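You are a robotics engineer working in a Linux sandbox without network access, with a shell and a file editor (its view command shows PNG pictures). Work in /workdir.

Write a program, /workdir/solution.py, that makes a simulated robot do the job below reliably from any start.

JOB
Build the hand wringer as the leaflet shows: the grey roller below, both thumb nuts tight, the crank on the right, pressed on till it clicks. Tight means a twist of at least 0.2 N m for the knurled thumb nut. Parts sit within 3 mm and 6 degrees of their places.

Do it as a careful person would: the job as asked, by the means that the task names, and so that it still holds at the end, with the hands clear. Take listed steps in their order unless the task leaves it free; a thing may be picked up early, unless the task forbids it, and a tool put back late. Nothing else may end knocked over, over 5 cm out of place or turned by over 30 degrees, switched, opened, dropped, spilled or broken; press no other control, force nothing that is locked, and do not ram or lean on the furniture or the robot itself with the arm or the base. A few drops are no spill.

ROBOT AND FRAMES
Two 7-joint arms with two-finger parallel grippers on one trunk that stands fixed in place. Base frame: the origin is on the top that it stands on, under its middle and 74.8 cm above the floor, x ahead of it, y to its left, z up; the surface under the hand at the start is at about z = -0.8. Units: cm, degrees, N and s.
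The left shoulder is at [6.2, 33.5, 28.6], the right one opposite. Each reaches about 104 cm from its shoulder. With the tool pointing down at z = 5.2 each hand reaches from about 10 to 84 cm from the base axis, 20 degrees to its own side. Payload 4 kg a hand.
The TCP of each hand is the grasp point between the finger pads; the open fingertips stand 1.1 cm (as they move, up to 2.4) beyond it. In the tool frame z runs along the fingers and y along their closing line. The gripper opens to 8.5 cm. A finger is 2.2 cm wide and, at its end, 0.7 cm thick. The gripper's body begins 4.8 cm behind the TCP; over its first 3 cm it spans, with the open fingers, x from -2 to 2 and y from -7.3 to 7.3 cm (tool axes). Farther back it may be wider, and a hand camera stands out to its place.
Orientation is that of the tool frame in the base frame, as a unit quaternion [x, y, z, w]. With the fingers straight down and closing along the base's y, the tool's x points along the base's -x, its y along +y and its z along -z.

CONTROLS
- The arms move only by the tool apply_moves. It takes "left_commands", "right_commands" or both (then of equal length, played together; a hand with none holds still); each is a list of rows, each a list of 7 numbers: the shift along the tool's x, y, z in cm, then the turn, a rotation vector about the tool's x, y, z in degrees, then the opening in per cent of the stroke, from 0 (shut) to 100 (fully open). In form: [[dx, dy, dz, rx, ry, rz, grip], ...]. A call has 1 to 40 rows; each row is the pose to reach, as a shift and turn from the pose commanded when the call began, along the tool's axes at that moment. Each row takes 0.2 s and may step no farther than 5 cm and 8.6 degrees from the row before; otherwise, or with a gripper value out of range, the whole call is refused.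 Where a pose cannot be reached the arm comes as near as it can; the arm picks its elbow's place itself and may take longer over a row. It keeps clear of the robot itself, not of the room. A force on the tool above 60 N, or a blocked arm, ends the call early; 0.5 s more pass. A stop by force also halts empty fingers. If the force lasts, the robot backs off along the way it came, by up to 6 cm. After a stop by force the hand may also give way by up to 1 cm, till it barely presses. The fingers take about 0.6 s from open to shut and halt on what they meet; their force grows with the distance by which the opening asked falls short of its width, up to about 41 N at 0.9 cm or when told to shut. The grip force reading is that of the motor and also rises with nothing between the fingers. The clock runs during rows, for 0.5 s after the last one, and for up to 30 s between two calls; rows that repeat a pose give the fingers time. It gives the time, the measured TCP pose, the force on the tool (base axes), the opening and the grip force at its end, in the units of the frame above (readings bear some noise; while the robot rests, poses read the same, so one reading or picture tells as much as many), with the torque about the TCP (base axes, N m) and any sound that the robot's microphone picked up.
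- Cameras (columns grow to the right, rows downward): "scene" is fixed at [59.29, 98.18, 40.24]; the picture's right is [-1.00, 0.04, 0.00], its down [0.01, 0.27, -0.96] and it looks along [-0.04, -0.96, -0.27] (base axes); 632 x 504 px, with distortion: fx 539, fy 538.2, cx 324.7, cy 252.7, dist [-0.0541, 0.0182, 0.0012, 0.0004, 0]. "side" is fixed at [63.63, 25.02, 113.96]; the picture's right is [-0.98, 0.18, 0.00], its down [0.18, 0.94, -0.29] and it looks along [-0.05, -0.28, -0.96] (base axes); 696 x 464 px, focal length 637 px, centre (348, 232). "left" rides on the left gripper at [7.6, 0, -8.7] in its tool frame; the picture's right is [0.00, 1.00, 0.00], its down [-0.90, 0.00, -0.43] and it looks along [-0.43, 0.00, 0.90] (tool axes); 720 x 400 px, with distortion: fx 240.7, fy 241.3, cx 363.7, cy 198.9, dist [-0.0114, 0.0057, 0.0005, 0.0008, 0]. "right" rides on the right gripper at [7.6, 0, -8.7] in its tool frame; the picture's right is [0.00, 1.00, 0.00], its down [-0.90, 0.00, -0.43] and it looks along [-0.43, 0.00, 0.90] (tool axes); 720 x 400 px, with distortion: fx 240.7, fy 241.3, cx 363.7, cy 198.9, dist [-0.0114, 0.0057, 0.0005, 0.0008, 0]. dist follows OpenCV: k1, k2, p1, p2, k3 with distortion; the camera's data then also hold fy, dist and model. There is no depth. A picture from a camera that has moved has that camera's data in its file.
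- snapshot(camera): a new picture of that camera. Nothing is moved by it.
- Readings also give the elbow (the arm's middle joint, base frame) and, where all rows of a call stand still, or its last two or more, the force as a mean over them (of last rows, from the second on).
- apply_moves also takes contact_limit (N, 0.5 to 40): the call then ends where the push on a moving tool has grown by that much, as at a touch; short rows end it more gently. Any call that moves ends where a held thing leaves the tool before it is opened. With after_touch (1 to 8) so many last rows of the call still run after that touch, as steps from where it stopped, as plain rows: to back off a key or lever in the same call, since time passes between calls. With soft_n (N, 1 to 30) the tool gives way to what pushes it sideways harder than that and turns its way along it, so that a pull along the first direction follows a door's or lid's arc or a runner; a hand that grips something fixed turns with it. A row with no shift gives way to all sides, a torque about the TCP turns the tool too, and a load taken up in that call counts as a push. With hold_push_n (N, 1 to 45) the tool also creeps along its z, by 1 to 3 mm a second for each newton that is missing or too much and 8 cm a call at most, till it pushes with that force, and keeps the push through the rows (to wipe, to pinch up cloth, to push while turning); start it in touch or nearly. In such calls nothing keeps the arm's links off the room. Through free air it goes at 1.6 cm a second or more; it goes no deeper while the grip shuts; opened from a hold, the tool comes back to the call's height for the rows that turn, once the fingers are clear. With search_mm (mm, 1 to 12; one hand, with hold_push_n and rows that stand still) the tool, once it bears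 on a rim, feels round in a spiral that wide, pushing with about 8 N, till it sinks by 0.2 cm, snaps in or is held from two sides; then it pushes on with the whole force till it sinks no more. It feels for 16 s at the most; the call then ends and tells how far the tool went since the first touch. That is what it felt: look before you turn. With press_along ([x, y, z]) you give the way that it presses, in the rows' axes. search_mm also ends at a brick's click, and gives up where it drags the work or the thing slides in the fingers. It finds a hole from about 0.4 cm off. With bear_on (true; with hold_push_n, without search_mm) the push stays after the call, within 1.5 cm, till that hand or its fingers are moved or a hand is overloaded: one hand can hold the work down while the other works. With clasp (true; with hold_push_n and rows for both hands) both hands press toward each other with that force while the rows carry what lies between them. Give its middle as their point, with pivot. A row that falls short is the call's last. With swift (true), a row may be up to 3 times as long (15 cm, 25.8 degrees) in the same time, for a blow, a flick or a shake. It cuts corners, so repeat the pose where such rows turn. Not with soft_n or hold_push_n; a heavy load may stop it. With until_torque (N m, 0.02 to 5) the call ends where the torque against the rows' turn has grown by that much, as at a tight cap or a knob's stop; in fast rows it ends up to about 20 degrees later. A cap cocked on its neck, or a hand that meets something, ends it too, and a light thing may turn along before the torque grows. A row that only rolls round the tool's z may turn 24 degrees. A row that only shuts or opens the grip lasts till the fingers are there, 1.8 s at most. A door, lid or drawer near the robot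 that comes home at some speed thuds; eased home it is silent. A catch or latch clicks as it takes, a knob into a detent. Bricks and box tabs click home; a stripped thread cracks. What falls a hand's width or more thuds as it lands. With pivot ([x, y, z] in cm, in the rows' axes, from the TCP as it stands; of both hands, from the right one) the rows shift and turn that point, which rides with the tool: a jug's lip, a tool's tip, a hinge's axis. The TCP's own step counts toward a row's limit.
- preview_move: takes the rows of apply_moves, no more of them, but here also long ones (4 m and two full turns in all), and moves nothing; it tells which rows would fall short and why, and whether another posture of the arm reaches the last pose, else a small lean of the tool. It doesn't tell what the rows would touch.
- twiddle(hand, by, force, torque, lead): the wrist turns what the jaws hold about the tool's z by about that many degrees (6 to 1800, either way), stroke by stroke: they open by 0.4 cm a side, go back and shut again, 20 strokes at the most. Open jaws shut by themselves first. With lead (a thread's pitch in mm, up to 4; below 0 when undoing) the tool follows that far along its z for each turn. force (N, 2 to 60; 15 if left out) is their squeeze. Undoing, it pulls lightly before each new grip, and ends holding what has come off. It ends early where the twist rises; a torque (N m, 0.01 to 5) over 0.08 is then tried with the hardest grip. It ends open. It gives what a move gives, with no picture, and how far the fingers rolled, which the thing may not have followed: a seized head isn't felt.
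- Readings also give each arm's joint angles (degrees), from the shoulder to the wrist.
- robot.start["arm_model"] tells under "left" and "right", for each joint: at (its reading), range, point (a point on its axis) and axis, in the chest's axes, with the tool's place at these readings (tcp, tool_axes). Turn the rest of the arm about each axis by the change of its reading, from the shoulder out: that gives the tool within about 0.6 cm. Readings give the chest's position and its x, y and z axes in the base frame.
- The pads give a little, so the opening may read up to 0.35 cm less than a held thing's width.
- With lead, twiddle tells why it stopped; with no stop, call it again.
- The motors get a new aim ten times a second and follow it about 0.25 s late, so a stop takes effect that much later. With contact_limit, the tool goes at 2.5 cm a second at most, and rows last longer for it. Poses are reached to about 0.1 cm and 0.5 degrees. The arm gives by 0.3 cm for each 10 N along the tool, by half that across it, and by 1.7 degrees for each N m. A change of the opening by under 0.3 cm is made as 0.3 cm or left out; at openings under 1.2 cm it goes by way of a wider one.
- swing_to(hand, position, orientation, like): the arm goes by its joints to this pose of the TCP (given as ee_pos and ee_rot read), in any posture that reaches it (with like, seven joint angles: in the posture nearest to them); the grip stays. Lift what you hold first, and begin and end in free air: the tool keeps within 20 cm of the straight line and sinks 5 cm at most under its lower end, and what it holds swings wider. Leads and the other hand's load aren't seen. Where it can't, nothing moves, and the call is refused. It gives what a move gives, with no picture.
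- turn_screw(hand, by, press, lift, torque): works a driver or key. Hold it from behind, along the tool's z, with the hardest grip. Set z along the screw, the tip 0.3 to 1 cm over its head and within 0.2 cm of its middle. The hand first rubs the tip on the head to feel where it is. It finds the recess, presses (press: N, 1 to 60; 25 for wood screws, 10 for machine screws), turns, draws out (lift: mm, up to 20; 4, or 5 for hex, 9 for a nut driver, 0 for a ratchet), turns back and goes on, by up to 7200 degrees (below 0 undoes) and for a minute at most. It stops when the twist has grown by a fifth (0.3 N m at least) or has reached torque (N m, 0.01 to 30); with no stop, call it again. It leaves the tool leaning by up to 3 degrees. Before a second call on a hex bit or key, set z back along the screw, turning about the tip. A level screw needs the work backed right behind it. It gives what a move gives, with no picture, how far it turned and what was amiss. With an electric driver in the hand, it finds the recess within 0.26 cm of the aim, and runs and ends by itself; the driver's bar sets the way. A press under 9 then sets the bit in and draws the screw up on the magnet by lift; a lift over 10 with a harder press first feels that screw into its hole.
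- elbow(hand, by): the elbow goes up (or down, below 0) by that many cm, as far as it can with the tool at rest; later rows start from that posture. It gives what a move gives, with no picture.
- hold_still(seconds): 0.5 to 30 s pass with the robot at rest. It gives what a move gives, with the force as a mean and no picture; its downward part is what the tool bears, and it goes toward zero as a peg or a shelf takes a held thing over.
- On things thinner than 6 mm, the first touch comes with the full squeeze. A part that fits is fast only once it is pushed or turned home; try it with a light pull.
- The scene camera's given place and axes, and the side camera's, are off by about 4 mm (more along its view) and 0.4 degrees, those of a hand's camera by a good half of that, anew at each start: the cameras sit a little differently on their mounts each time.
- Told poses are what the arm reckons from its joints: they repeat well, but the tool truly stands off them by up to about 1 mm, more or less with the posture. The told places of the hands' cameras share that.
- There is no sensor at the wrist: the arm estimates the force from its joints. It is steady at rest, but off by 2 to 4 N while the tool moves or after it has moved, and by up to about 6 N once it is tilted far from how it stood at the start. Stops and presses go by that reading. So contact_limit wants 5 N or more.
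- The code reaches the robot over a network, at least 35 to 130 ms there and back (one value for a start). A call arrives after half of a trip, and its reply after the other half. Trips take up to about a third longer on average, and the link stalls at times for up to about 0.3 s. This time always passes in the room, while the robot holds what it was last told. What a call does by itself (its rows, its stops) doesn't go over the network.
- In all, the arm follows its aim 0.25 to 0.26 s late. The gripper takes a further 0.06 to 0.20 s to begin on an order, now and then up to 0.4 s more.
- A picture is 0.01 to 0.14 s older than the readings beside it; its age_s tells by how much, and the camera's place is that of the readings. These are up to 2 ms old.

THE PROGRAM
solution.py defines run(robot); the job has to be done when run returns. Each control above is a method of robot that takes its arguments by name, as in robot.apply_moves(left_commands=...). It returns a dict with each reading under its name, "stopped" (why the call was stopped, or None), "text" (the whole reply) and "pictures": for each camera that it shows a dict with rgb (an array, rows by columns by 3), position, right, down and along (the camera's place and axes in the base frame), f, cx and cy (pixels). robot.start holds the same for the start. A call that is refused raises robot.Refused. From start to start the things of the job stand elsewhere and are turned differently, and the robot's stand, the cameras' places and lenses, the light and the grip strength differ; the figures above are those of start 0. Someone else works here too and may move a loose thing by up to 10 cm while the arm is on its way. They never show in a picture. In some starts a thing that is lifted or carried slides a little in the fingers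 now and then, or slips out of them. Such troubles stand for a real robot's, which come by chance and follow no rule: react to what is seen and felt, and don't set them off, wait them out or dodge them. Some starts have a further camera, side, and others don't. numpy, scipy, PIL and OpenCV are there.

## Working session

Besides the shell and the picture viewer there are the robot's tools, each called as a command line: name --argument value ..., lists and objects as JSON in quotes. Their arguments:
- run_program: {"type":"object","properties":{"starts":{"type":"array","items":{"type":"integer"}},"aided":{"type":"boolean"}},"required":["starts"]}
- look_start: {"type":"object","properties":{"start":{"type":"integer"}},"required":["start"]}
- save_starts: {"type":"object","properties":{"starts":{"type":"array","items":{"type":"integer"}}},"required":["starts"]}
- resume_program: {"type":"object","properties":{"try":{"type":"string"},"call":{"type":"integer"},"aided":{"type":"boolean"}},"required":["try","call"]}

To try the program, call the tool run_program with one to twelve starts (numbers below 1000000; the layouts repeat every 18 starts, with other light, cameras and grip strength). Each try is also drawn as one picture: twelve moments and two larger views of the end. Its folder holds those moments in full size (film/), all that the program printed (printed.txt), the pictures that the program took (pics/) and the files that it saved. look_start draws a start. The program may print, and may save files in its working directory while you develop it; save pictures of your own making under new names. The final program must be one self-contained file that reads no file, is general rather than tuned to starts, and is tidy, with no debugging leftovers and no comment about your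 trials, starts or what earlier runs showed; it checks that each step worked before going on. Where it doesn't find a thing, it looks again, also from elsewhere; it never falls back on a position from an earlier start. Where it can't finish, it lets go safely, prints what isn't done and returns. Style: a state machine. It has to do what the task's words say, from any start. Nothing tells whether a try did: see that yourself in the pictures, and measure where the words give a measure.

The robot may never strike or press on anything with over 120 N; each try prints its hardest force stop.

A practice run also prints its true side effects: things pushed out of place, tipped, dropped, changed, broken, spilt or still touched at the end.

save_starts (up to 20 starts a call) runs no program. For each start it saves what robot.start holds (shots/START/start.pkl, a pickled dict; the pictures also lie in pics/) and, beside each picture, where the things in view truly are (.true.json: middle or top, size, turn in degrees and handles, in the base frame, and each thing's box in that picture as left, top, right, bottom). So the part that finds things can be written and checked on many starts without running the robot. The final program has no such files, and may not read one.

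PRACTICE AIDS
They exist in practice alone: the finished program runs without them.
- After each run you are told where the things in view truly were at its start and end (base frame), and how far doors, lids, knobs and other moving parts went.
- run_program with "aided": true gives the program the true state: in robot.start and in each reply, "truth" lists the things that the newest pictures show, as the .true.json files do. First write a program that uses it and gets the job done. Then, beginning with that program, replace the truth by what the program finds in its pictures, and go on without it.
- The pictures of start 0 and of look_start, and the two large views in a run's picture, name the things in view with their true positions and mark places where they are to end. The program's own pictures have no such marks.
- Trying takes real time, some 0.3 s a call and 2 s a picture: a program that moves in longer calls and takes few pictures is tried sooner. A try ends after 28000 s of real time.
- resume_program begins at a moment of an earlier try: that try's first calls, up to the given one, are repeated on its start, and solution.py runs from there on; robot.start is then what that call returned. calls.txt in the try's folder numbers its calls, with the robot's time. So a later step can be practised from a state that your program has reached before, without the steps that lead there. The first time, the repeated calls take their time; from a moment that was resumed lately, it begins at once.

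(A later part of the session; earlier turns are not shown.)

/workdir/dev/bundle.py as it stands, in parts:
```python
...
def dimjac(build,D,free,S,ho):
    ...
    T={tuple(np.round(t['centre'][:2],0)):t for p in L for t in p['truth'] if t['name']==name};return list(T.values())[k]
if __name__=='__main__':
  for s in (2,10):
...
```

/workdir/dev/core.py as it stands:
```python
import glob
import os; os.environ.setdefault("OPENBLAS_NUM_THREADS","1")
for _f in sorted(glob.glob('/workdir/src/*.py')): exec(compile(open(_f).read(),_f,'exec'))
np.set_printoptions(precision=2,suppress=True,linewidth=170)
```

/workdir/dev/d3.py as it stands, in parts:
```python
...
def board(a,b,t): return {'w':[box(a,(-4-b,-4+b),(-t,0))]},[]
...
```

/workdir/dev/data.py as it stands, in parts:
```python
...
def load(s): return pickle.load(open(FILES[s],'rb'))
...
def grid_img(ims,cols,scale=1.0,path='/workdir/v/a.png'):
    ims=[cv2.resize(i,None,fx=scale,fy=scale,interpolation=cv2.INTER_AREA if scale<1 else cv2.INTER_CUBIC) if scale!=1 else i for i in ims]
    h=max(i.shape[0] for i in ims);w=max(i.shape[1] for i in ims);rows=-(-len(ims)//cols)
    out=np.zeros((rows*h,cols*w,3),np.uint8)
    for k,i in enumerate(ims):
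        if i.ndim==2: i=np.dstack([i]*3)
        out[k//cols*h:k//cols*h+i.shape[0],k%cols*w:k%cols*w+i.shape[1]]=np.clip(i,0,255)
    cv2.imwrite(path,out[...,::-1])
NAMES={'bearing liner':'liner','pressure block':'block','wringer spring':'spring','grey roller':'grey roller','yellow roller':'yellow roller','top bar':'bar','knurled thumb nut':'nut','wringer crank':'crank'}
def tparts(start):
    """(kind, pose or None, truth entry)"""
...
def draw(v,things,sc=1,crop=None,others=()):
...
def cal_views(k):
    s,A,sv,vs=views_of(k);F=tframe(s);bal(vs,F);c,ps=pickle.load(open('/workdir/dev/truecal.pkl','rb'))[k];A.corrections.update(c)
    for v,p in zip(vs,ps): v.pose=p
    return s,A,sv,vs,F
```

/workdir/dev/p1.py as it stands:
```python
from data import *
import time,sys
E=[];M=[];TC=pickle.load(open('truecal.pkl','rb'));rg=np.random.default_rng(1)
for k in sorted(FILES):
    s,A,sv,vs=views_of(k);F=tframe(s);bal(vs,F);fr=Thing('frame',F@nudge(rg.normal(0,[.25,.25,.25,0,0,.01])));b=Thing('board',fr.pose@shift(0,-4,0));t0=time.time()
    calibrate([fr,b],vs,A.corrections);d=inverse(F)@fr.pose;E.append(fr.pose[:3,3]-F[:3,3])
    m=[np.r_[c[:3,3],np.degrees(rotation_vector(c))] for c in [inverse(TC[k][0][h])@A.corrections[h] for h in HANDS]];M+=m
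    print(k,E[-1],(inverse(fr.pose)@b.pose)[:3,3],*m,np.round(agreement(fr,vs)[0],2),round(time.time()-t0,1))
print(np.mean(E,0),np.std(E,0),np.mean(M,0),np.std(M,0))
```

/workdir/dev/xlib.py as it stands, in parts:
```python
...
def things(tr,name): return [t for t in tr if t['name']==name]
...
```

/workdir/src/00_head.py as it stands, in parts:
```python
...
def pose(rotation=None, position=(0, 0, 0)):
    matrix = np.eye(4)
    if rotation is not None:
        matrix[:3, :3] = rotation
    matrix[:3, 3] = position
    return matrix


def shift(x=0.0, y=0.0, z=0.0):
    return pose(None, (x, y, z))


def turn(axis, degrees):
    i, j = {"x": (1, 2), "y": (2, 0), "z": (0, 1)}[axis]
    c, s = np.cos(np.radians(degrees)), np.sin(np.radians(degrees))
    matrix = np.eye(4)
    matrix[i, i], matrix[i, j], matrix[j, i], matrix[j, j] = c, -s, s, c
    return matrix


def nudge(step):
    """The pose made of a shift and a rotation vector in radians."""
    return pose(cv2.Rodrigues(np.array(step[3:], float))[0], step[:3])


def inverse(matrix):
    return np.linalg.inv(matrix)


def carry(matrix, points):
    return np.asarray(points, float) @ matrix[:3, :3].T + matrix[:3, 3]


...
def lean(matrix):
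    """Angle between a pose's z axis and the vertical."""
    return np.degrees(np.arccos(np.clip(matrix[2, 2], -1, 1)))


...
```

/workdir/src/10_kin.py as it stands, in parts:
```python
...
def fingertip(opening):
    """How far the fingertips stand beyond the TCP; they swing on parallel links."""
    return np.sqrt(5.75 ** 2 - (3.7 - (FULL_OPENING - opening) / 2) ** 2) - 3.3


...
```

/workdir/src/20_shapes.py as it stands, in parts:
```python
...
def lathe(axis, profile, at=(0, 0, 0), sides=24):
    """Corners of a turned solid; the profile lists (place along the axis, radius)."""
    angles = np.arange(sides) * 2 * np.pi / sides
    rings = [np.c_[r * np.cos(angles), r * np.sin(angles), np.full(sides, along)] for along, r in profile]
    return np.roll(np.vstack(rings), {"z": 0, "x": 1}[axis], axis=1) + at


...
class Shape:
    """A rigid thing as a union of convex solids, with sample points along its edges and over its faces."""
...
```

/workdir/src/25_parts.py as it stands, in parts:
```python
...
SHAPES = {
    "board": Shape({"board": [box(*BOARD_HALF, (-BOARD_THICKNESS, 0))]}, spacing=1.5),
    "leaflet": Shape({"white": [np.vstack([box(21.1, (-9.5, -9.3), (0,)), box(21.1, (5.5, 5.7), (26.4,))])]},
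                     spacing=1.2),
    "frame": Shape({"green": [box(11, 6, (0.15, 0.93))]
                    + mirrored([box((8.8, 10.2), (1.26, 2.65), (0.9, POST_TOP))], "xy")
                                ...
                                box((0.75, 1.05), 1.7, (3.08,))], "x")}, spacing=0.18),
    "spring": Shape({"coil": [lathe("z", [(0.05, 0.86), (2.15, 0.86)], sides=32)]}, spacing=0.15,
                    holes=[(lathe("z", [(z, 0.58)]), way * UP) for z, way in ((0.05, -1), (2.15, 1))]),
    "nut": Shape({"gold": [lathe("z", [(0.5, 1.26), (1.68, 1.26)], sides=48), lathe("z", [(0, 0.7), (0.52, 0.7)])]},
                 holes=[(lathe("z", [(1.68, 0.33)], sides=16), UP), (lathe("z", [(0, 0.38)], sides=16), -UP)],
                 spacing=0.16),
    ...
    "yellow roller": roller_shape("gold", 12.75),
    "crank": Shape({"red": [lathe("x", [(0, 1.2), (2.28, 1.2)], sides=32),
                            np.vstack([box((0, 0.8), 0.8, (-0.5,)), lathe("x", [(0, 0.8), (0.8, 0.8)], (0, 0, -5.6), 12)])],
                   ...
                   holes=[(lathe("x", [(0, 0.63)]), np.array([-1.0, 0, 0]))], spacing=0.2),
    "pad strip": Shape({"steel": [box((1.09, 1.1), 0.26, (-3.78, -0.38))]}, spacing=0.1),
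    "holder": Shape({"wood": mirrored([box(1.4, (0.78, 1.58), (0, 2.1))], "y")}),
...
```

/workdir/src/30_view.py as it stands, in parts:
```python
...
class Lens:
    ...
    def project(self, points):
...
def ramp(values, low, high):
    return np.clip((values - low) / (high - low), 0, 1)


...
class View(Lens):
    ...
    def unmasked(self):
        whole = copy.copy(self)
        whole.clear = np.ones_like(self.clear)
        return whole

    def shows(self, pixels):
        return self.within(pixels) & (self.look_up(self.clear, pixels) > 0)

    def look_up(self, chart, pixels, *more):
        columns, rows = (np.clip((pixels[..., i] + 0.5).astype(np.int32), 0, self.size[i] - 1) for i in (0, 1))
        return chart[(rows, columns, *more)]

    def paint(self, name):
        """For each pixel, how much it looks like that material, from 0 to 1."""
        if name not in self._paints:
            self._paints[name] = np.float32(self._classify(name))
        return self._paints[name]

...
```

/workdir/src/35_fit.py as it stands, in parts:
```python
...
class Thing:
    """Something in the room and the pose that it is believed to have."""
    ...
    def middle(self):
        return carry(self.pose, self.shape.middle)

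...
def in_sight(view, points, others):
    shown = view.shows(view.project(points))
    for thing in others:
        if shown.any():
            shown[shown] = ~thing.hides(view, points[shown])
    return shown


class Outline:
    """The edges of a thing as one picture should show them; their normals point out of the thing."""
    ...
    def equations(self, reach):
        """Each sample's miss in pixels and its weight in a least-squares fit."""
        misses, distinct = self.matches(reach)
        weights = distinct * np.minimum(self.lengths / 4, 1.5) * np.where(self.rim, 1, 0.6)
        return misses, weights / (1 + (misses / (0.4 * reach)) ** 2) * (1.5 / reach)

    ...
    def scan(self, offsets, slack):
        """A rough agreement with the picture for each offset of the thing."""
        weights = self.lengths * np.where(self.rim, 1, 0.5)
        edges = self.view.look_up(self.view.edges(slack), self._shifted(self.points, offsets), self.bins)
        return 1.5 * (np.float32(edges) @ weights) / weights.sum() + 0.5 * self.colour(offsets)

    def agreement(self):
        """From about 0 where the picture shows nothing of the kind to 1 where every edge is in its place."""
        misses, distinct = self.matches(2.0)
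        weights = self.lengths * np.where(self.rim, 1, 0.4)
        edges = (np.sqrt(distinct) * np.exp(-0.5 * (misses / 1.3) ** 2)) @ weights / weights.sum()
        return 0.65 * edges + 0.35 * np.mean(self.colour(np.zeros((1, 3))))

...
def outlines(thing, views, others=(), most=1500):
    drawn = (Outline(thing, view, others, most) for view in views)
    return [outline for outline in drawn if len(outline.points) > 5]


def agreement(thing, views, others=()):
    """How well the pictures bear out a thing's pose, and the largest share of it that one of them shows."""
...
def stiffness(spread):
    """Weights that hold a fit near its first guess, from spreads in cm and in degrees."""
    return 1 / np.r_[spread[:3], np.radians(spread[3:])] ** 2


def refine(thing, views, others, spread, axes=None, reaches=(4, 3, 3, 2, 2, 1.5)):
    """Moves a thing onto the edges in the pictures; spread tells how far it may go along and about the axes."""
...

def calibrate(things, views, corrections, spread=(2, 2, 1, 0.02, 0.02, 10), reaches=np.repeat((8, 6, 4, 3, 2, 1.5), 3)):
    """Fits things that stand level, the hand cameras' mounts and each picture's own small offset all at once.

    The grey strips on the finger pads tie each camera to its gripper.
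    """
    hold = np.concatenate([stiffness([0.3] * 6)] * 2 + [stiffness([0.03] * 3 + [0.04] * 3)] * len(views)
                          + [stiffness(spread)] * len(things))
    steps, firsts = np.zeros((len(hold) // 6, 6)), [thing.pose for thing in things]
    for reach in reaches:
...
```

```bash
cd /workdir && python3 - <<'E'
s=open('src/35_fit.py').read()
i=s.index('def calibrate')
s=s[:i]+'''def lattice(*axes):
    return np.stack(np.meshgrid(*axes, indexing="ij"), axis=-1).reshape(-1, len(axes))


def pad_strips(view):
    """The grey strips on the finger pads, which tie a hand's camera to its gripper."""
    return [Thing("pad strip", view.tool @ shift(0, side * (view.opening / 2 + 0.435), fingertip(view.opening)))
            for side in (-1, 1)]


def mount_offset(views):
    """Roughly how far a hand's camera sits off its told place, along its own axes."""
    offsets = lattice(np.linspace(-0.6, 0.6, 21), np.linspace(-0.6, 0.6, 21), np.linspace(-1, 1, 21))
    scores = -0.05 * (offsets ** 2).sum(axis=1)
    for view in views[:3]:
        whole = view.unmasked()
        whole.pose = view.told
        for strip in pad_strips(view):
            scores += Outline(strip, whole).scan(-offsets @ view.told[:3, :3].T, 1.0)
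    return offsets[scores.argmax()]


def calibrate(things, views, corrections, spread=(2, 2, 1, 0.02, 0.02, 10)):
    """Fits things that stand level, the hand cameras' mounts and each picture's own small offset all at once."""
    hold = np.concatenate([stiffness([0.3] * 3 + [0.15] * 3)] * 2 + [stiffness([0.03] * 3 + [0.04] * 3)] * len(views)
                          + [stiffness(spread)] * len(things))
    steps, firsts = np.zeros((len(hold) // 6, 6)), [thing.pose for thing in things]
    steps[:2, :3] = [mount_offset([view for view in views if view.camera == hand]) for hand in HANDS]
    for reach in (*np.repeat((8, 6, 4, 3, 2, 1.5), 3), None):
        corrections.update(zip(HANDS, map(nudge, steps)))
        for view, step in zip(views, steps[2:]):
            view.pose = view.told @ corrections[view.camera] @ nudge(step)
        for thing, first, step in zip(things, firsts, steps[2 + len(views):]):
            thing.pose = first @ nudge(step)
        if reach is None:
            return
        normal, pull = np.diag(hold), -hold * steps.ravel()
        for index, view in enumerate(views):
            for thing in (*things, *pad_strips(view)):
                for outline in outlines(thing, [view if thing in things else view.unmasked()], things):
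                    misses, weights = outline.equations(reach if thing in things else min(reach, 3))
                    rates = np.zeros((len(misses), *steps.shape))
                    rates[:, HANDS.index(view.camera)] = -outline.rates(view.pose)
                    if thing in things:
                        rates[:, 2 + index] = -outline.rates(view.pose)
                        rates[:, 2 + len(views) + things.index(thing)] = outline.rates(thing.pose)
                    rates = rates.reshape(len(misses), -1)
                    normal += rates.T @ (weights[:, None] * rates)
                    pull += rates.T @ (weights * misses)
        steps += np.linalg.solve(normal, pull).reshape(-1, 6)
'''
open('src/35_fit.py','w').write(s)
s=open('src/25_parts.py').read()
s=s.replace('"pad strip": Shape({"steel"','"pad strip": Shape({"board"')
open('src/25_parts.py','w').write(s)
E
cd dev; python3 p1.py
```

```text
0 [-0.07 -0.07  0.06] [-0.06 -3.97 -0.09] [-0.    0.08 -0.02  0.11 -0.01 -0.09] [ 0.07  0.08  0.04  0.   -0.02 -0.13] 0.81 1.6
1 [ 0.04 -0.02 -0.03] [-0.02 -4.03 -0.02] [ 0.06 -0.05  0.01 -0.08 -0.03  0.02] [ 0.02 -0.08  0.05 -0.03 -0.06  0.05] 0.78 1.4
2 [-0.11 -0.01  0.06] [-0.01 -4.05 -0.07] [ 0.09  0.03 -0.01 -0.02 -0.03 -0.04] [ 0.09 -0.05 -0.01 -0.   -0.02 -0.06] 0.83 1.5
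4 [ 0.05 -0.04  0.04] [-0.03 -4.01 -0.05] [-0.04  0.03 -0.02 -0.    0.   -0.04] [ 0.02 -0.09  0.   -0.09  0.02 -0.01] 0.82 1.5
5 [ 0.04 -0.03  0.07] [ 0.   -4.03 -0.06] [-0.02  0.05  0.    0.03 -0.   -0.04] [ 0.01  0.02 -0.05  0.03  0.02 -0.04] 0.83 1.5
6 [-0.02 -0.09  0.08] [-0.01 -4.03 -0.08] [ 0.03  0.   -0.    0.01 -0.   -0.02] [ 0.    0.02 -0.    0.01  0.   -0.01] 0.78 1.5
7 [-0.02 -0.06  0.  ] [-0.01 -4.02 -0.06] [ 0.03  0.02  0.03  0.05 -0.    0.01] [-0.06  0.05  0.07  0.08  0.14  0.05] 0.78 1.3
8 [-0.01  0.01  0.13] [ 0.01 -4.02 -0.09] [-0.    0.04 -0.04  0.   -0.    0.  ] [ 0.06 -0.   -0.03  0.   -0.02 -0.02] 0.81 1.5
9 [ 0.   -0.02  0.08] [ 0.01 -4.   -0.07] [-0.05 -0.02 -0.04 -0.02  0.01 -0.06] [ 0.08 -0.1  -0.02 -0.14 -0.04 -0.06] 0.82 1.4
10 [-0.02 -0.03  0.02] [-0.05 -3.99 -0.06] [-0.01  0.07  0.02  0.07 -0.02 -0.06] [-0.01 -0.06 -0.   -0.04  0.04  0.01] 0.82 1.5
11 [-0.08  0.05  0.13] [ 0.01 -4.03 -0.11] [ 0.02  0.03 -0.05 -0.03 -0.02 -0.02] [ 0.02 -0.01 -0.03 -0.02  0.02 -0.05] 0.8 1.5
12 [ 0.04 -0.02 -0.02] [ 0.02 -4.04 -0.07] [ 0.08  0.    0.02  0.01 -0.03 -0.04] [ 0.01 -0.01  0.1   0.04 -0.01  0.01] 0.83 1.4
13 [-0.05  0.03  0.03] [-0.03 -4.04 -0.09] [ 0.04  0.07  0.04  0.05 -0.04 -0.04] [ 0.06 -0.02  0.06  0.05  0.02 -0.05] 0.8 1.4
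14 [-0.02  0.09  0.07] [-0.02 -4.01 -0.08] [ 0.    0.01 -0.03 -0.   -0.01  0.03] [ 0.05 -0.07 -0.02 -0.04 -0.04 -0.04] 0.77 1.3
15 [-0.   -0.04 -0.02] [-0.   -4.   -0.06] [-0.02  0.07  0.06  0.05 -0.   -0.04] [ 0.01 -0.04  0.02 -0.02 -0.   -0.04] 0.78 1.4
16 [ 0.01 -0.01  0.01] [-0.03 -4.03 -0.08] [ 0.    0.06  0.07  0.08 -0.03 -0.03] [ 0.02  0.01 -0.    0.02 -0.   -0.02] 0.82 1.5
17 [ 0.02 -0.01 -0.  ] [-0.02 -4.01 -0.06] [-0.02  0.08  0.02  0.07  0.02  0.02] [ 0.09 -0.07  0.06 -0.04 -0.05  0.  ] 0.77 1.4
39 [ 0.04 -0.   -0.03] [-0.03 -4.   -0.06] [-0.01  0.04  0.02  0.04 -0.03  0.01] [ 0.01 -0.06  0.15 -0.02 -0.04  0.03] 0.8 1.6
[-0.01 -0.02  0.04] [0.04 0.04 0.05] [ 0.02  0.    0.01  0.01 -0.01 -0.02] [0.04 0.05 0.04 0.05 0.03 0.04]
```

```bash
cd /workdir && cat > src/38_search.py <<'E'

# ---------------------------------------------------------------- searching the pictures

LEVEL, LEANING = (1, 1, 0.03, 0.3, 0.3, 20), (0.5, 0.5, 0.3, 15, 15, 20)
FOUND, CERTAIN = 0.6, 0.76


def lying(axis, *angles):
    return [turn(axis, angle) for angle in angles]


# The ways in which each kind of thing comes to rest: first the usual ones, then the rare ones.
RESTS = {
    "liner": (lying("x", 0, 180), lying("x", 90) + lying("y", 90)),
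    "block": (lying("x", 0), lying("x", 25, 58, 120) + lying("y", 25, 60, 76, 107)),
    "spring": (lying("x", 0, 90), lying("x", 45)),
    "nut": (lying("x", 0, 180), lying("x", 43, 90)),
    "bar": (lying("x", 0), lying("x", 90, 142, 180)),
    "crank": (lying("x", 90, -90), lying("y", -90, 55)),
    "grey roller": (lying("x", 0), []),
    "yellow roller": (lying("x", 0), []),
}
ROUND = ("spring", "nut")


def resting(kind, rest, yaws):
    """Poses of a thing that rests in one way on the plane z = 0, with its middle over the origin."""
    shape = SHAPES[kind]
    x, y, _ = carry(rest, shape.middle)
    if abs(rest[2, 2]) > 0.999 and kind in (*ROUND, "liner", "block", "bar", "grey roller", "frame"):
        yaws = yaws[:1] if kind in ROUND else yaws[yaws < yaws[0] + 180]
    return [turn("z", yaw) @ shift(-x, -y, -carry(rest, shape.corners)[:, 2].min()) @ rest for yaw in yaws]


def search(kind, views, others, poses, offsets, spread=LEVEL, slack=1.5):
    """The best fit among the poses, each tried at all the offsets, as (agreement, thing)."""
    guesses = []
    for place in poses:
        drawn = outlines(Thing(kind, place), views, others, most=200)
        if drawn:
            scores = sum(o.share * o.scan(offsets, slack) for o in drawn) / (sum(o.share for o in drawn) + 0.2)
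            guesses.append((scores.max(), Thing(kind, shift(*offsets[scores.argmax()]) @ place)))
    fits = [(0.0, None)]
    for _, thing in sorted(guesses, key=lambda guess: -guess[0])[:5]:
        refine(thing, views, others, spread)
        fits.append((agreement(thing, views, others)[0], thing))
    return max(fits, key=lambda fit: fit[0])


def likely_spots(kind, views, known, board):
    """Places, in the board's axes, where all pictures show the colour of that kind; the likeliest first."""
    shape, cell = SHAPES[kind], 0.5
    heights = {"liner": (0.7, 3, 6), "block": (0.1, 1.2, 2.4), "spring": (0.1, 1.1), "bar": (0.2, 1.0),
               "crank": (0.3, 1.2)}.get(kind, (1.6,))
    xs, ys = np.arange(-55, 55, cell), np.arange(-21, 26, cell)
    grid = lattice(xs, ys, heights)
    points = carry(board.pose, grid)
    pixels = [view.project(points) for view in views]
    paints = np.array([v.look_up(v.paint(shape.paints[0]), p) * v.shows(p) for v, p in zip(views, pixels)])
    some = np.flatnonzero(paints.max(axis=0) > 0.4)
    weights = np.array([in_sight(v, points[some], known) * 30 / np.linalg.norm(points[some] - v.pose[:3, 3], axis=1)
                        for v in views])
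    votes = np.zeros(len(points))
    votes[some] = (weights * paints[:, some]).sum(axis=0) / (weights.sum(axis=0) + 0.3)
    heat = ramp(votes, 0.3, 0.9).reshape(len(xs), len(ys), -1).mean(axis=2)
    cells, spots = grid[::len(heights), :2].reshape(len(xs), len(ys), 2), []
    for _ in range(8):
        blurred = ndimage.gaussian_filter(heat, 0.25 * shape.radius / cell, mode="constant")
        if blurred.max() < 0.06:
            break
        centre = cells.reshape(-1, 2)[blurred.argmax()]
        for _ in range(3):
            mass = heat * (np.linalg.norm(cells - centre, axis=2) < (1.8 if kind == "block" else shape.radius))
            centre = np.average(cells.reshape(-1, 2), axis=0, weights=mass.ravel() + 1e-12)
        heat = heat - mass
        spots.append(centre)
    return spots


def identify(kinds, spot, views, known, board):
    """Which of the kinds lies at a spot on or beside the board, and how, as (agreement, thing)."""
    centre = carry(board.pose, [[*spot, 1.5]])
    views = sorted((view for view in views if in_sight(view, centre, known)[0]),
                   key=lambda view: np.linalg.norm(centre - view.pose[:3, 3]))
    beyond, best = (np.abs(spot) - BOARD_HALF).max(), (0.0, None)
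    for stage, kind in itertools.product((0, 1), kinds):
        if stage and best[0] > CERTAIN:
            break
        radius = SHAPES[kind].radius
        steps = np.linspace(-1, 1, 13) * (4 if kind == "crank" else 0.5 + 0.25 * radius)
        sunk = [0] if beyond < -2 else [1] if beyond > radius + 1 else [0, 0.5, 1]
        offsets = lattice(steps, steps, -BOARD_THICKNESS * np.array(sunk)) @ board.pose[:3, :3].T
        poses = [board.pose @ shift(*spot) @ place for rest in RESTS[kind][stage]
                 for place in resting(kind, rest, np.arange(0, 360, 15 if radius < 4 else 10 if radius < 8 else 5))]
        score, thing = search(kind, views[:4], known, poses, offsets)
        if score > FOUND - 0.15:
            leaning = Thing(kind, thing.pose)
            for _ in range(2):
                refine(leaning, views[:6], known, LEANING)
            better = agreement(leaning, views[:4], known)[0] - 0.02
            score, thing = (better, leaning) if better > score and len(views) > 1 else (score, thing)
        best = max(best, (score, thing), key=lambda fit: fit[0])
    return best
E
cd dev && cat > p4.py <<'E'
from data import *
import time,sys
GROUPS=[(("yellow roller",),1),(("grey roller",),1),(("bar",),1),(("crank",),1),(("liner",),2),(("block","nut"),4),(("spring",),2)]
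def report(t,score,s):
    c=[(np.linalg.norm(t.middle-q['centre']),q) for k,p,q in tparts(s) if k==t.kind];d,q=min(c,key=lambda a:a[0])
    yaw=np.degrees(np.arctan2(t.pose[1,0],t.pose[0,0]));dy=(yaw-q['yaw']+90)%180-90
    bad=d>.25 or (t.kind in('liner','block','bar','nut') and abs(lean(t.pose)-q['tilt'])>4) or (t.kind in('liner','block','bar') and q['tilt']<10 and abs(dy)>4)
    return f"{t.kind[:6]} {score:.2f}"+(f" !!d{d:.2f} yaw{dy:.0f} tilt{lean(t.pose):.0f}/{q['tilt']}" if bad else '')
if __name__=='__main__':
  for k in map(int,sys.argv[1:]):
    s,A,sv,vs,F=cal_views(k);t=[t for t in s['truth'] if 'leaflet' in t['name']][0];t0=time.time()
    b=Thing('board',F@shift(0,-4,0));known=[Thing('frame',F),Thing('leaflet',shift(*t['centre'][:2],F[2,3]-.9)@turn('z',t['yaw']))]+[Thing('holder',F@shift(x,-3.5,0)) for x in (-19,19)];out=[]
    for kinds,n in GROUPS:
        for spot in likely_spots(kinds[0],vs,known,b):
            if n==0: break
            sc,t=identify(kinds,spot,vs,known,b)
            if sc>FOUND: known.append(t);n-=1;out.append(report(t,sc,s))
            else: out.append(f'({sc:.2f})')
        if n: out.append(f'MISSING {kinds}')
    print(k,round(time.time()-t0),'s',' | '.join(out),flush=True)
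    pickle.dump([(t.kind,t.pose) for t in known],open(f'/tmp/det{k}.pkl','wb'))
E
(python3 p4.py 0 1 2 4 5 6 7 8 9 > /tmp/a.txt 2>&1 &  python3 p4.py 10 11 12 13 14 15 16 17 39 > /tmp/b.txt 2>&1; wait); cat /tmp/a.txt /tmp/b.txt
```

```text
0 17 s yellow 0.89 | grey r 0.84 | (0.38) | bar 0.80 | crank 0.84 | liner 0.68 | (0.39) | (0.42) | liner 0.83 | block 0.74 | block 0.80 | nut 0.93 | nut 0.77 | spring 0.81 | spring 0.79
1 20 s yellow 0.92 | grey r 0.83 | (0.51) | bar 0.83 | crank 0.79 | (0.45) | (0.42) | (0.44) | (0.42) | (0.40) | (0.47) | (0.45) | (0.43) | MISSING ('liner',) | block 0.82 | block 0.78 | nut 0.81 | nut 0.79 | spring 0.77 | spring 0.77
2 22 s yellow 0.91 | grey r 0.83 | (0.36) | bar 0.84 | crank 0.71 !!d0.43 yaw89 tilt90/88 | (0.54) | (0.52) | (0.44) | (0.44) | (0.45) | (0.44) | (0.48) | (0.44) | MISSING ('liner',) | block 0.86 | block 0.83 | nut 0.93 | nut 0.91 | spring 0.82 | spring 0.77
4 16 s yellow 0.90 | grey r 0.84 | (0.41) | bar 0.84 | crank 0.81 | (0.47) | liner 0.66 !!d32.87 yaw47 tilt89/0 | (0.44) | liner 0.83 | block 0.80 | block 0.81 | nut 0.91 | nut 0.89 | spring 0.75 | (0.53) | (0.51) | spring 0.75
5 18 s yellow 0.90 | grey r 0.80 | bar 0.86 | crank 0.82 | (0.58) | liner 0.87 | (0.50) | (0.44) | (0.45) | (0.44) | liner 0.65 !!d32.54 yaw16 tilt88/0 | block 0.77 | nut 0.87 | block 0.79 | nut 0.92 | spring 0.77 | spring 0.77
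6 23 s yellow 0.91 | grey r 0.83 | bar 0.85 | crank 0.80 | (0.41) | (0.40) | (0.42) | (0.44) | (0.44) | (0.39) | (0.43) | (0.42) | MISSING ('liner',) | block 0.82 | block 0.82 | nut 0.75 | nut 0.72 | spring 0.80 | spring 0.66 !!d54.53 yaw79 tilt90/0
7 22 s yellow 0.92 | grey r 0.88 | (0.36) | bar 0.86 | crank 0.82 | (0.44) | (0.41) | (0.40) | (0.42) | (0.45) | (0.41) | (0.43) | (0.39) | MISSING ('liner',) | block 0.80 | block 0.76 | nut 0.69 | nut 0.76 | spring 0.77 | spring 0.78
8 22 s yellow 0.92 | grey r 0.85 | (0.45) | bar 0.84 | crank 0.82 | (0.45) | (0.43) | liner 0.83 | (0.43) | liner 0.85 | block 0.76 | block 0.85 | nut 0.78 | nut 0.66 | spring 0.84 | spring 0.81
9 14 s yellow 0.90 | grey r 0.85 | (0.42) | bar 0.74 | crank 0.83 | (0.50) | liner 0.84 | (0.60) | liner 0.61 !!d31.41 yaw71 tilt90/0 | block 0.77 | block 0.80 | nut 0.92 | nut 0.77 | spring 0.82 | spring 0.79
10 23 s yellow 0.91 | grey r 0.86 | (0.42) | bar 0.85 | crank 0.82 | (0.44) | (0.44) | (0.43) | (0.52) | (0.46) | liner 0.72 !!d29.93 yaw-52 tilt86/0 | liner 0.68 !!d36.47 yaw-89 tilt90/0 | block 0.82 | block 0.76 | nut 0.82 | nut 0.77 | spring 0.75 | (0.53) | spring 0.76
11 25 s yellow 0.92 | grey r 0.82 | (0.44) | bar 0.87 | crank 0.82 | (0.41) | (0.44) | (0.42) | (0.43) | (0.42) | liner 0.82 | (0.44) | (0.43) | MISSING ('liner',) | block 0.78 | block 0.74 | nut 0.80 | nut 0.75 | spring 0.61 !!d47.04 yaw-8 tilt93/0 | spring 0.80
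12 22 s yellow 0.93 | grey r 0.86 | (0.43) | bar 0.87 | crank 0.79 | (0.42) | (0.43) | (0.46) | (0.42) | (0.43) | (0.45) | (0.45) | (0.57) | MISSING ('liner',) | block 0.83 | block 0.85 | nut 0.78 | nut 0.78 | spring 0.85 | (0.53) | spring 0.81
13 15 s yellow 0.93 | grey r 0.81 | (0.43) | bar 0.85 | crank 0.82 | liner 0.78 | (0.38) | liner 0.68 !!d36.28 yaw-56 tilt90/0 | block 0.80 | block 0.81 | nut 0.89 | nut 0.93 | spring 0.77 | (0.53) | spring 0.79
14 25 s yellow 0.90 | grey r 0.84 | (0.39) | bar 0.84 | crank 0.73 | (0.42) | (0.43) | (0.41) | (0.40) | (0.42) | (0.42) | (0.57) | liner 0.84 | MISSING ('liner',) | block 0.87 | block 0.80 | nut 0.86 | nut 0.74 !!d0.16 yaw-8 tilt0/43 | spring 0.76 | (0.40) | (0.51) | spring 0.78 !!d27.67 yaw-83 tilt90/0
15 29 s yellow 0.93 | grey r 0.80 | (0.41) | bar 0.83 | crank 0.83 | (0.42) | (0.43) | (0.48) | (0.38) | (0.39) | liner 0.64 !!d0.89 yaw-0 tilt180/0 | (0.43) | (0.44) | MISSING ('liner',) | block 0.83 | block 0.72 | nut 0.74 | nut 0.71 | spring 0.75 | (0.52) | spring 0.71
16 20 s yellow 0.93 | grey r 0.83 | (0.43) | bar 0.82 | crank 0.84 | (0.46) | (0.47) | (0.41) | liner 0.84 | (0.42) | (0.41) | (0.42) | (0.43) | MISSING ('liner',) | block 0.82 | block 0.80 | nut 0.88 | nut 0.93 | spring 0.79 | spring 0.81
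17 20 s yellow 0.88 | grey r 0.83 | (0.37) | bar 0.74 | crank 0.83 | liner 0.73 | (0.41) | (0.40) | (0.40) | liner 0.81 | block 0.78 | nut 0.92 | block 0.75 | nut 0.82 | spring 0.70 | spring 0.63
39 26 s yellow 0.92 | grey r 0.83 | (0.45) | bar 0.81 | crank 0.80 | liner 0.68 | (0.51) | (0.41) | (0.44) | (0.40) | (0.41) | (0.41) | (0.44) | MISSING ('liner',) | block 0.86 | nut 0.93 | block 0.76 | nut 0.68 !!d0.31 yaw30 tilt0/47 | spring 0.80 | spring 0.86
```

```bash
cd /workdir/dev && cat > p5.py <<'E'
from data import *
import core,sys
ims=[];og=ndimage.gaussian_filter;cap=[]
class N:
    def gaussian_filter(s,h,*a,**k): cap.append(h.copy());return og(h,*a,**k)
    def __getattr__(s,n): return getattr(ndimage,n)
core.ndimage=N()
for k in (1,2,6,7,12,15):
    s,A,sv,vs,F=cal_views(k);b=Thing('board',F@shift(0,-4,0));known=[Thing(*a) for a in pickle.load(open(f'/tmp/det{k}.pkl','rb'))][:8]
    ch=[]
    for kind in ('liner','bar','spring'):
        cap.clear();likely_spots(kind,vs,known,b);ch.append(cap[0].T[::-1]*255)
    im=cv2.resize(np.dstack(ch).astype(np.uint8),None,fx=2.4,fy=2.4,interpolation=cv2.INTER_NEAREST)
    for kk,p,q in tparts(s):
        if kk in('liner','spring'):
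            x,y,_=carry(inverse(b.pose),q['centre']);cv2.circle(im,(int((x+55)*4.8),int((26-y)*4.8)),16,(255,255,0) if kk=='liner' else (0,255,255))
    ims.append(np.pad(im,((2,2),(2,2),(0,0)),constant_values=255))
grid_img(ims,3)
E
python3 p5.py
```

```text
(no output)
```

View /workdir/v/a.png

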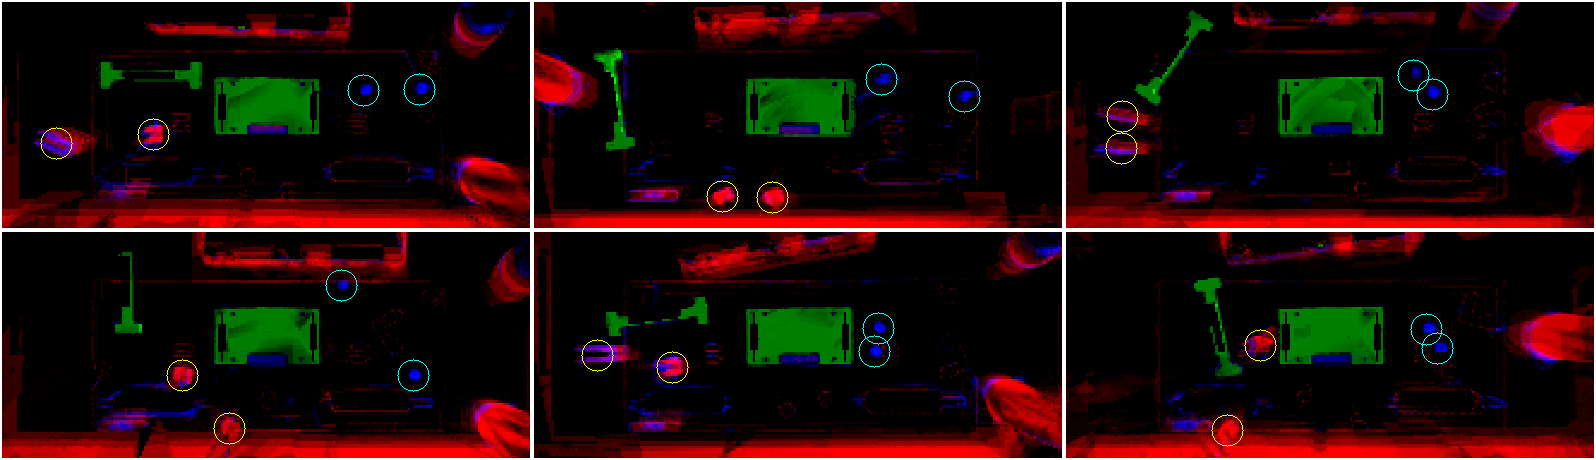

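```bash
cd /workdir/dev && cat > p6.py <<'E'
from data import *
import sys
ims=[]
for k,kind,r,n in ((14,'nut',20,4),(39,'nut',20,4),(6,'nut',20,4),(14,'spring',20,2),(0,'spring',20,2),(2,'crank',60,3),(14,'crank',60,3),(0,'crank',60,2)):
    s,A,sv,vs,F=cal_views(k);th=[Thing(*a) for a in pickle.load(open(f'/tmp/det{k}.pkl','rb'))]
    for t in th:
        if t.kind==kind:
            vv=sorted([v for v in vs if in_sight(v,t.middle[None],th[:2])[0]],key=lambda v:np.linalg.norm(v.pose[:3,3]-t.middle))
            for v in (vv*4)[:n]: ims.append(draw(v,[t],120//r,(t.middle,r)))
grid_img(ims,8,.85)
E
python3 p6.py
```

```text
(no output)
```

View /workdir/v/a.png

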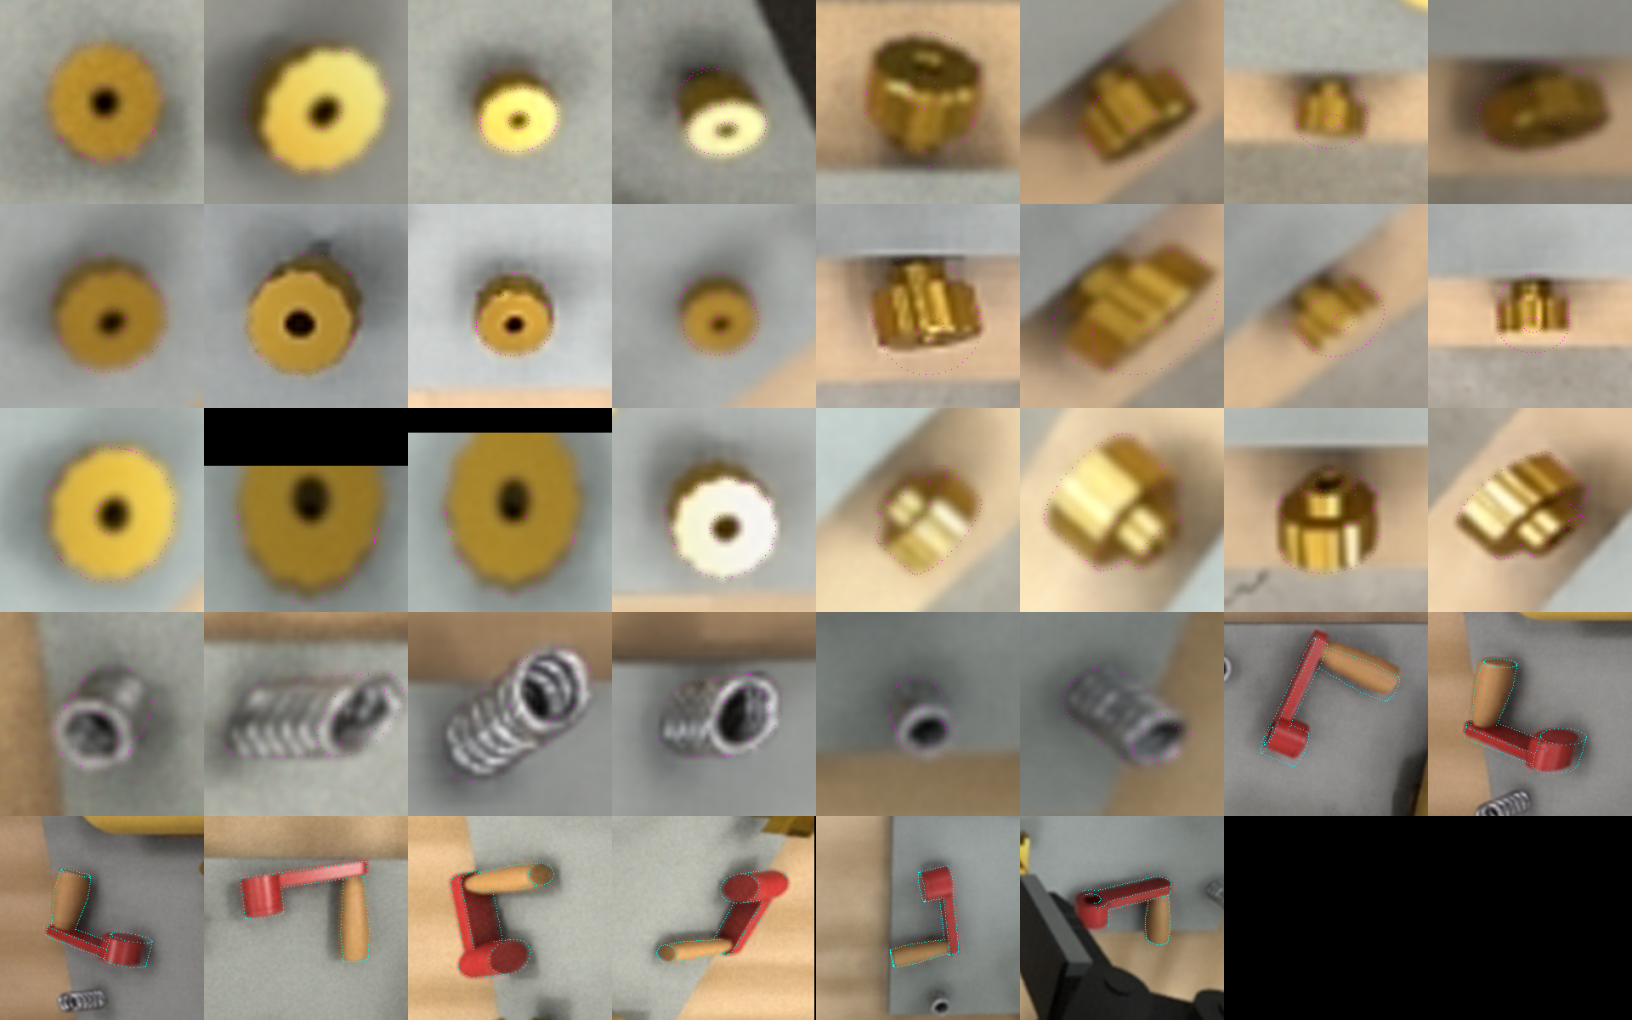

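```bash
cd /workdir/dev && cat > dim2.py <<'E'
from data import *
from bundle import dimjac
from scipy.spatial import cKDTree
import core,sys
def fitdims(kind,build,D,inst,spacing,free=None,sched=(3,3,2,2,2,1.5,1.5)):
    D=dict(D);free=free or list(D)
    for reach in sched:
        pa,ho=build(**D);S=SHAPES[kind]=Shape(pa,ho,spacing);mv=dimjac(build,D,free,S,ho);tree=cKDTree(S.points);n=len(free);H=np.eye(n)*100;g=np.zeros(n);ag=[]
        for t,vs,oth,spread in inst:
            t.shape=S;refine(t,vs,oth,spread,reaches=(reach,));h=np.diag(np.r_[np.zeros(n),stiffness(spread)]);q=np.zeros(n+6)
            for o in outlines(t,vs,oth):
                m,w=o.equations(reach);i=tree.query(carry(inverse(t.pose),o.points))[1];G=o.rates(t.pose)[:,:3];w=w*(20/np.linalg.norm(t.middle-o.view.pose[:3,3]))
                J=np.c_[np.stack([(G*a[i]).sum(1) for a in mv],1),o.rates(shift(*t.middle))];h+=J.T@(w[:,None]*J);q+=J.T@(w*m)
            K=h[:n,n:]@np.linalg.inv(h[n:,n:]);H+=h[:n,:n]-K@h[n:,:n];g+=q[:n]-K@q[n:]
        for k,x in zip(free,np.linalg.solve(H,g)): D[k]+=x
    print(kind,{k:round(float(v),3) for k,v in D.items()},np.mean([agreement(t,vs,o)[0] for t,vs,o,_ in inst]));return D
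def nut(R,z0,z1,r,h): return {'gold':[lathe('z',[(z0,R),(z1,R)],sides=48),lathe('z',[(0,r),(z0+.02,r)])]},[(lathe('z',[(z1,h)],sides=16),UP),(lathe('z',[(0,.38)],sides=16),-UP)]
def spring(R,z0,z1,h): return {'coil':[lathe('z',[(z0,R),(z1,R)],sides=32)]},[(lathe('z',[(z,h)]),w*UP) for z,w in((z0,-1),(z1,1))]
def crank(R,L,t,w,a,r0,r1,r2,x1,x2,h,we): return {'red':[lathe('x',[(0,R),(L,R)],sides=32),np.vstack([box((0,t),w,(-.5,)),lathe('x',[(0,we),(t,we)],(0,0,-a),12)])],'wood':[lathe('x',[(t-.02,r0),(x1,r1),(x2,r2)],(0,0,-a),16)]},[(lathe('x',[(0,h)]),np.array([-1.,0,0]))]
if __name__=='__main__':
    I={'nut':[],'spring':[],'crank':[]}
    for k in (0,1,4,6,8,12,13,16):
        s,A,sv,vs,F=cal_views(k);th=[Thing(*a) for a in pickle.load(open(f'/tmp/det{k}.pkl','rb'))]
        for t in th:
            if t.kind in I and not(t.kind=='spring' and lean(t.pose)>20): I[t.kind].append((t,vs,th,LEANING if lean(t.pose)>20 else (1,1,.003,.3,.3,20)))
    fitdims('nut',nut,dict(R=1.26,z0=.5,z1=1.68,r=.7,h=.33),I['nut'],.16)
    fitdims('spring',spring,dict(R=.86,z0=.05,z1=2.15,h=.58),I['spring'],.15)
    fitdims('crank',crank,dict(R=1.2,L=2.28,t=.8,w=.8,a=5.6,r0=.6,r1=.88,r2=.78,x1=4,x2=5.75,h=.63,we=.8),I['crank'],.2)
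    for t,*_ in I['crank']: print(t.pose[2],end='')
    print([q['size'] for k,p,q in tparts(s) if k in I])
E
python3 dim2.py
```

```text
nut {'R': 1.231, 'z0': 0.594, 'z1': 1.661, 'r': 0.714, 'h': 0.291} 0.8264614526669978
spring {'R': 0.877, 'z0': 0.028, 'z1': 2.159, 'h': 0.581} 0.7861089595536325
crank {'R': 1.157, 'L': 2.152, 't': 0.755, 'w': 0.721, 'a': 5.572, 'r0': 0.584, 'r1': 0.944, 'r2': 0.822, 'x1': 4.196, 'x2': 5.651, 'h': 0.779, 'we': 0.78} 0.8524076572375721
[0.04 1.   0.09 1.27][0.04 1.   0.07 1.79][0.05 1.   0.07 1.95][0.01 1.   0.07 1.31][0.05 1.   0.07 1.9 ][0.02 1.   0.07 1.99][0.03 1.   0.08 1.2 ][0.05 1.   0.09 1.7 ][[1.9, 1.9, 2.2], [1.9, 1.9, 2.2], [2.6, 2.6, 1.7], [2.6, 2.6, 1.7], [7.6, 2.4, 5.8]]
```

```bash
cd /workdir && python3 - <<'E'
s=open('src/25_parts.py').read()
s=s.replace("[(0.05, 0.86), (2.15, 0.86)]","[(0.03, 0.88), (2.17, 0.88)]").replace("((0.05, -1), (2.15, 1))","((0.03, -1), (2.17, 1))")
s=s.replace('[(0.5, 1.26), (1.68, 1.26)], sides=48), lathe("z", [(0, 0.7), (0.52, 0.7)])','[(0.6, 1.24), (1.68, 1.24)], sides=36), lathe("z", [(0, 0.71), (0.62, 0.71)])').replace("(1.68, 0.33)","(1.68, 0.29)")
i=s.index('    "crank": Shape');j=s.index('    "pad strip"')
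s=s[:i]+'''    "crank": Shape({"red": [lathe("x", [(0, 1.17), (2.18, 1.17)], sides=32),
                            np.vstack([box((0, 0.77), 0.75, (-0.5,)),
                                       lathe("x", [(0, 0.78), (0.77, 0.78)], (0, 0, -5.55), 12)])],
                    "wood": [lathe("x", [(0.75, 0.58), (4.2, 0.93), (5.7, 0.8)], (0, 0, -5.55), 16)]},
                   holes=[(lathe("x", [(0, 0.76)]), np.array([-1.0, 0, 0]))], spacing=0.2),
    "column": Shape({"white": [lathe("z", [(0, 5.2), (30, 5.2)], sides=12), box(6.5, 6.5, (-1, 0.5))]}, spacing=5),
    "mast": Shape({"white": [lathe("z", [(0, 5.2), (30, 5.2)], sides=12), box(6.5, 6.5, (-1, 0.5))]}, spacing=5),
'''+s[j:]
open('src/25_parts.py','w').write(s)
E
cd dev; cat > p7.py <<'E'
from data import *
SHAPES['column']=Shape({"white": [lathe("z", [(0, 4.6), (30, 4.6)], sides=24), box(6, 6, (-1, 0))]}, spacing=.1)
ims=[]
for k in (1,2,6,7,12,15,14):
    s,A,sv,vs,F=cal_views(k);th=[Thing('column',shift(*A.kinematics[h].shoulder[:2])) for h in HANDS]+[Thing('column',np.eye(4))]
    for t in th:
        v=max(vs,key=lambda v:Outline(t,v).share)
        if Outline(t,v).share>.2 and len(ims)<6: ims.append(draw(v,th))
    if k==14: ims+=[draw(v.unmasked(),th) for v in sv if v.camera not in HANDS]
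grid_img(ims,3,.8)
E
python3 p7.py
```

```text
(no output)
```

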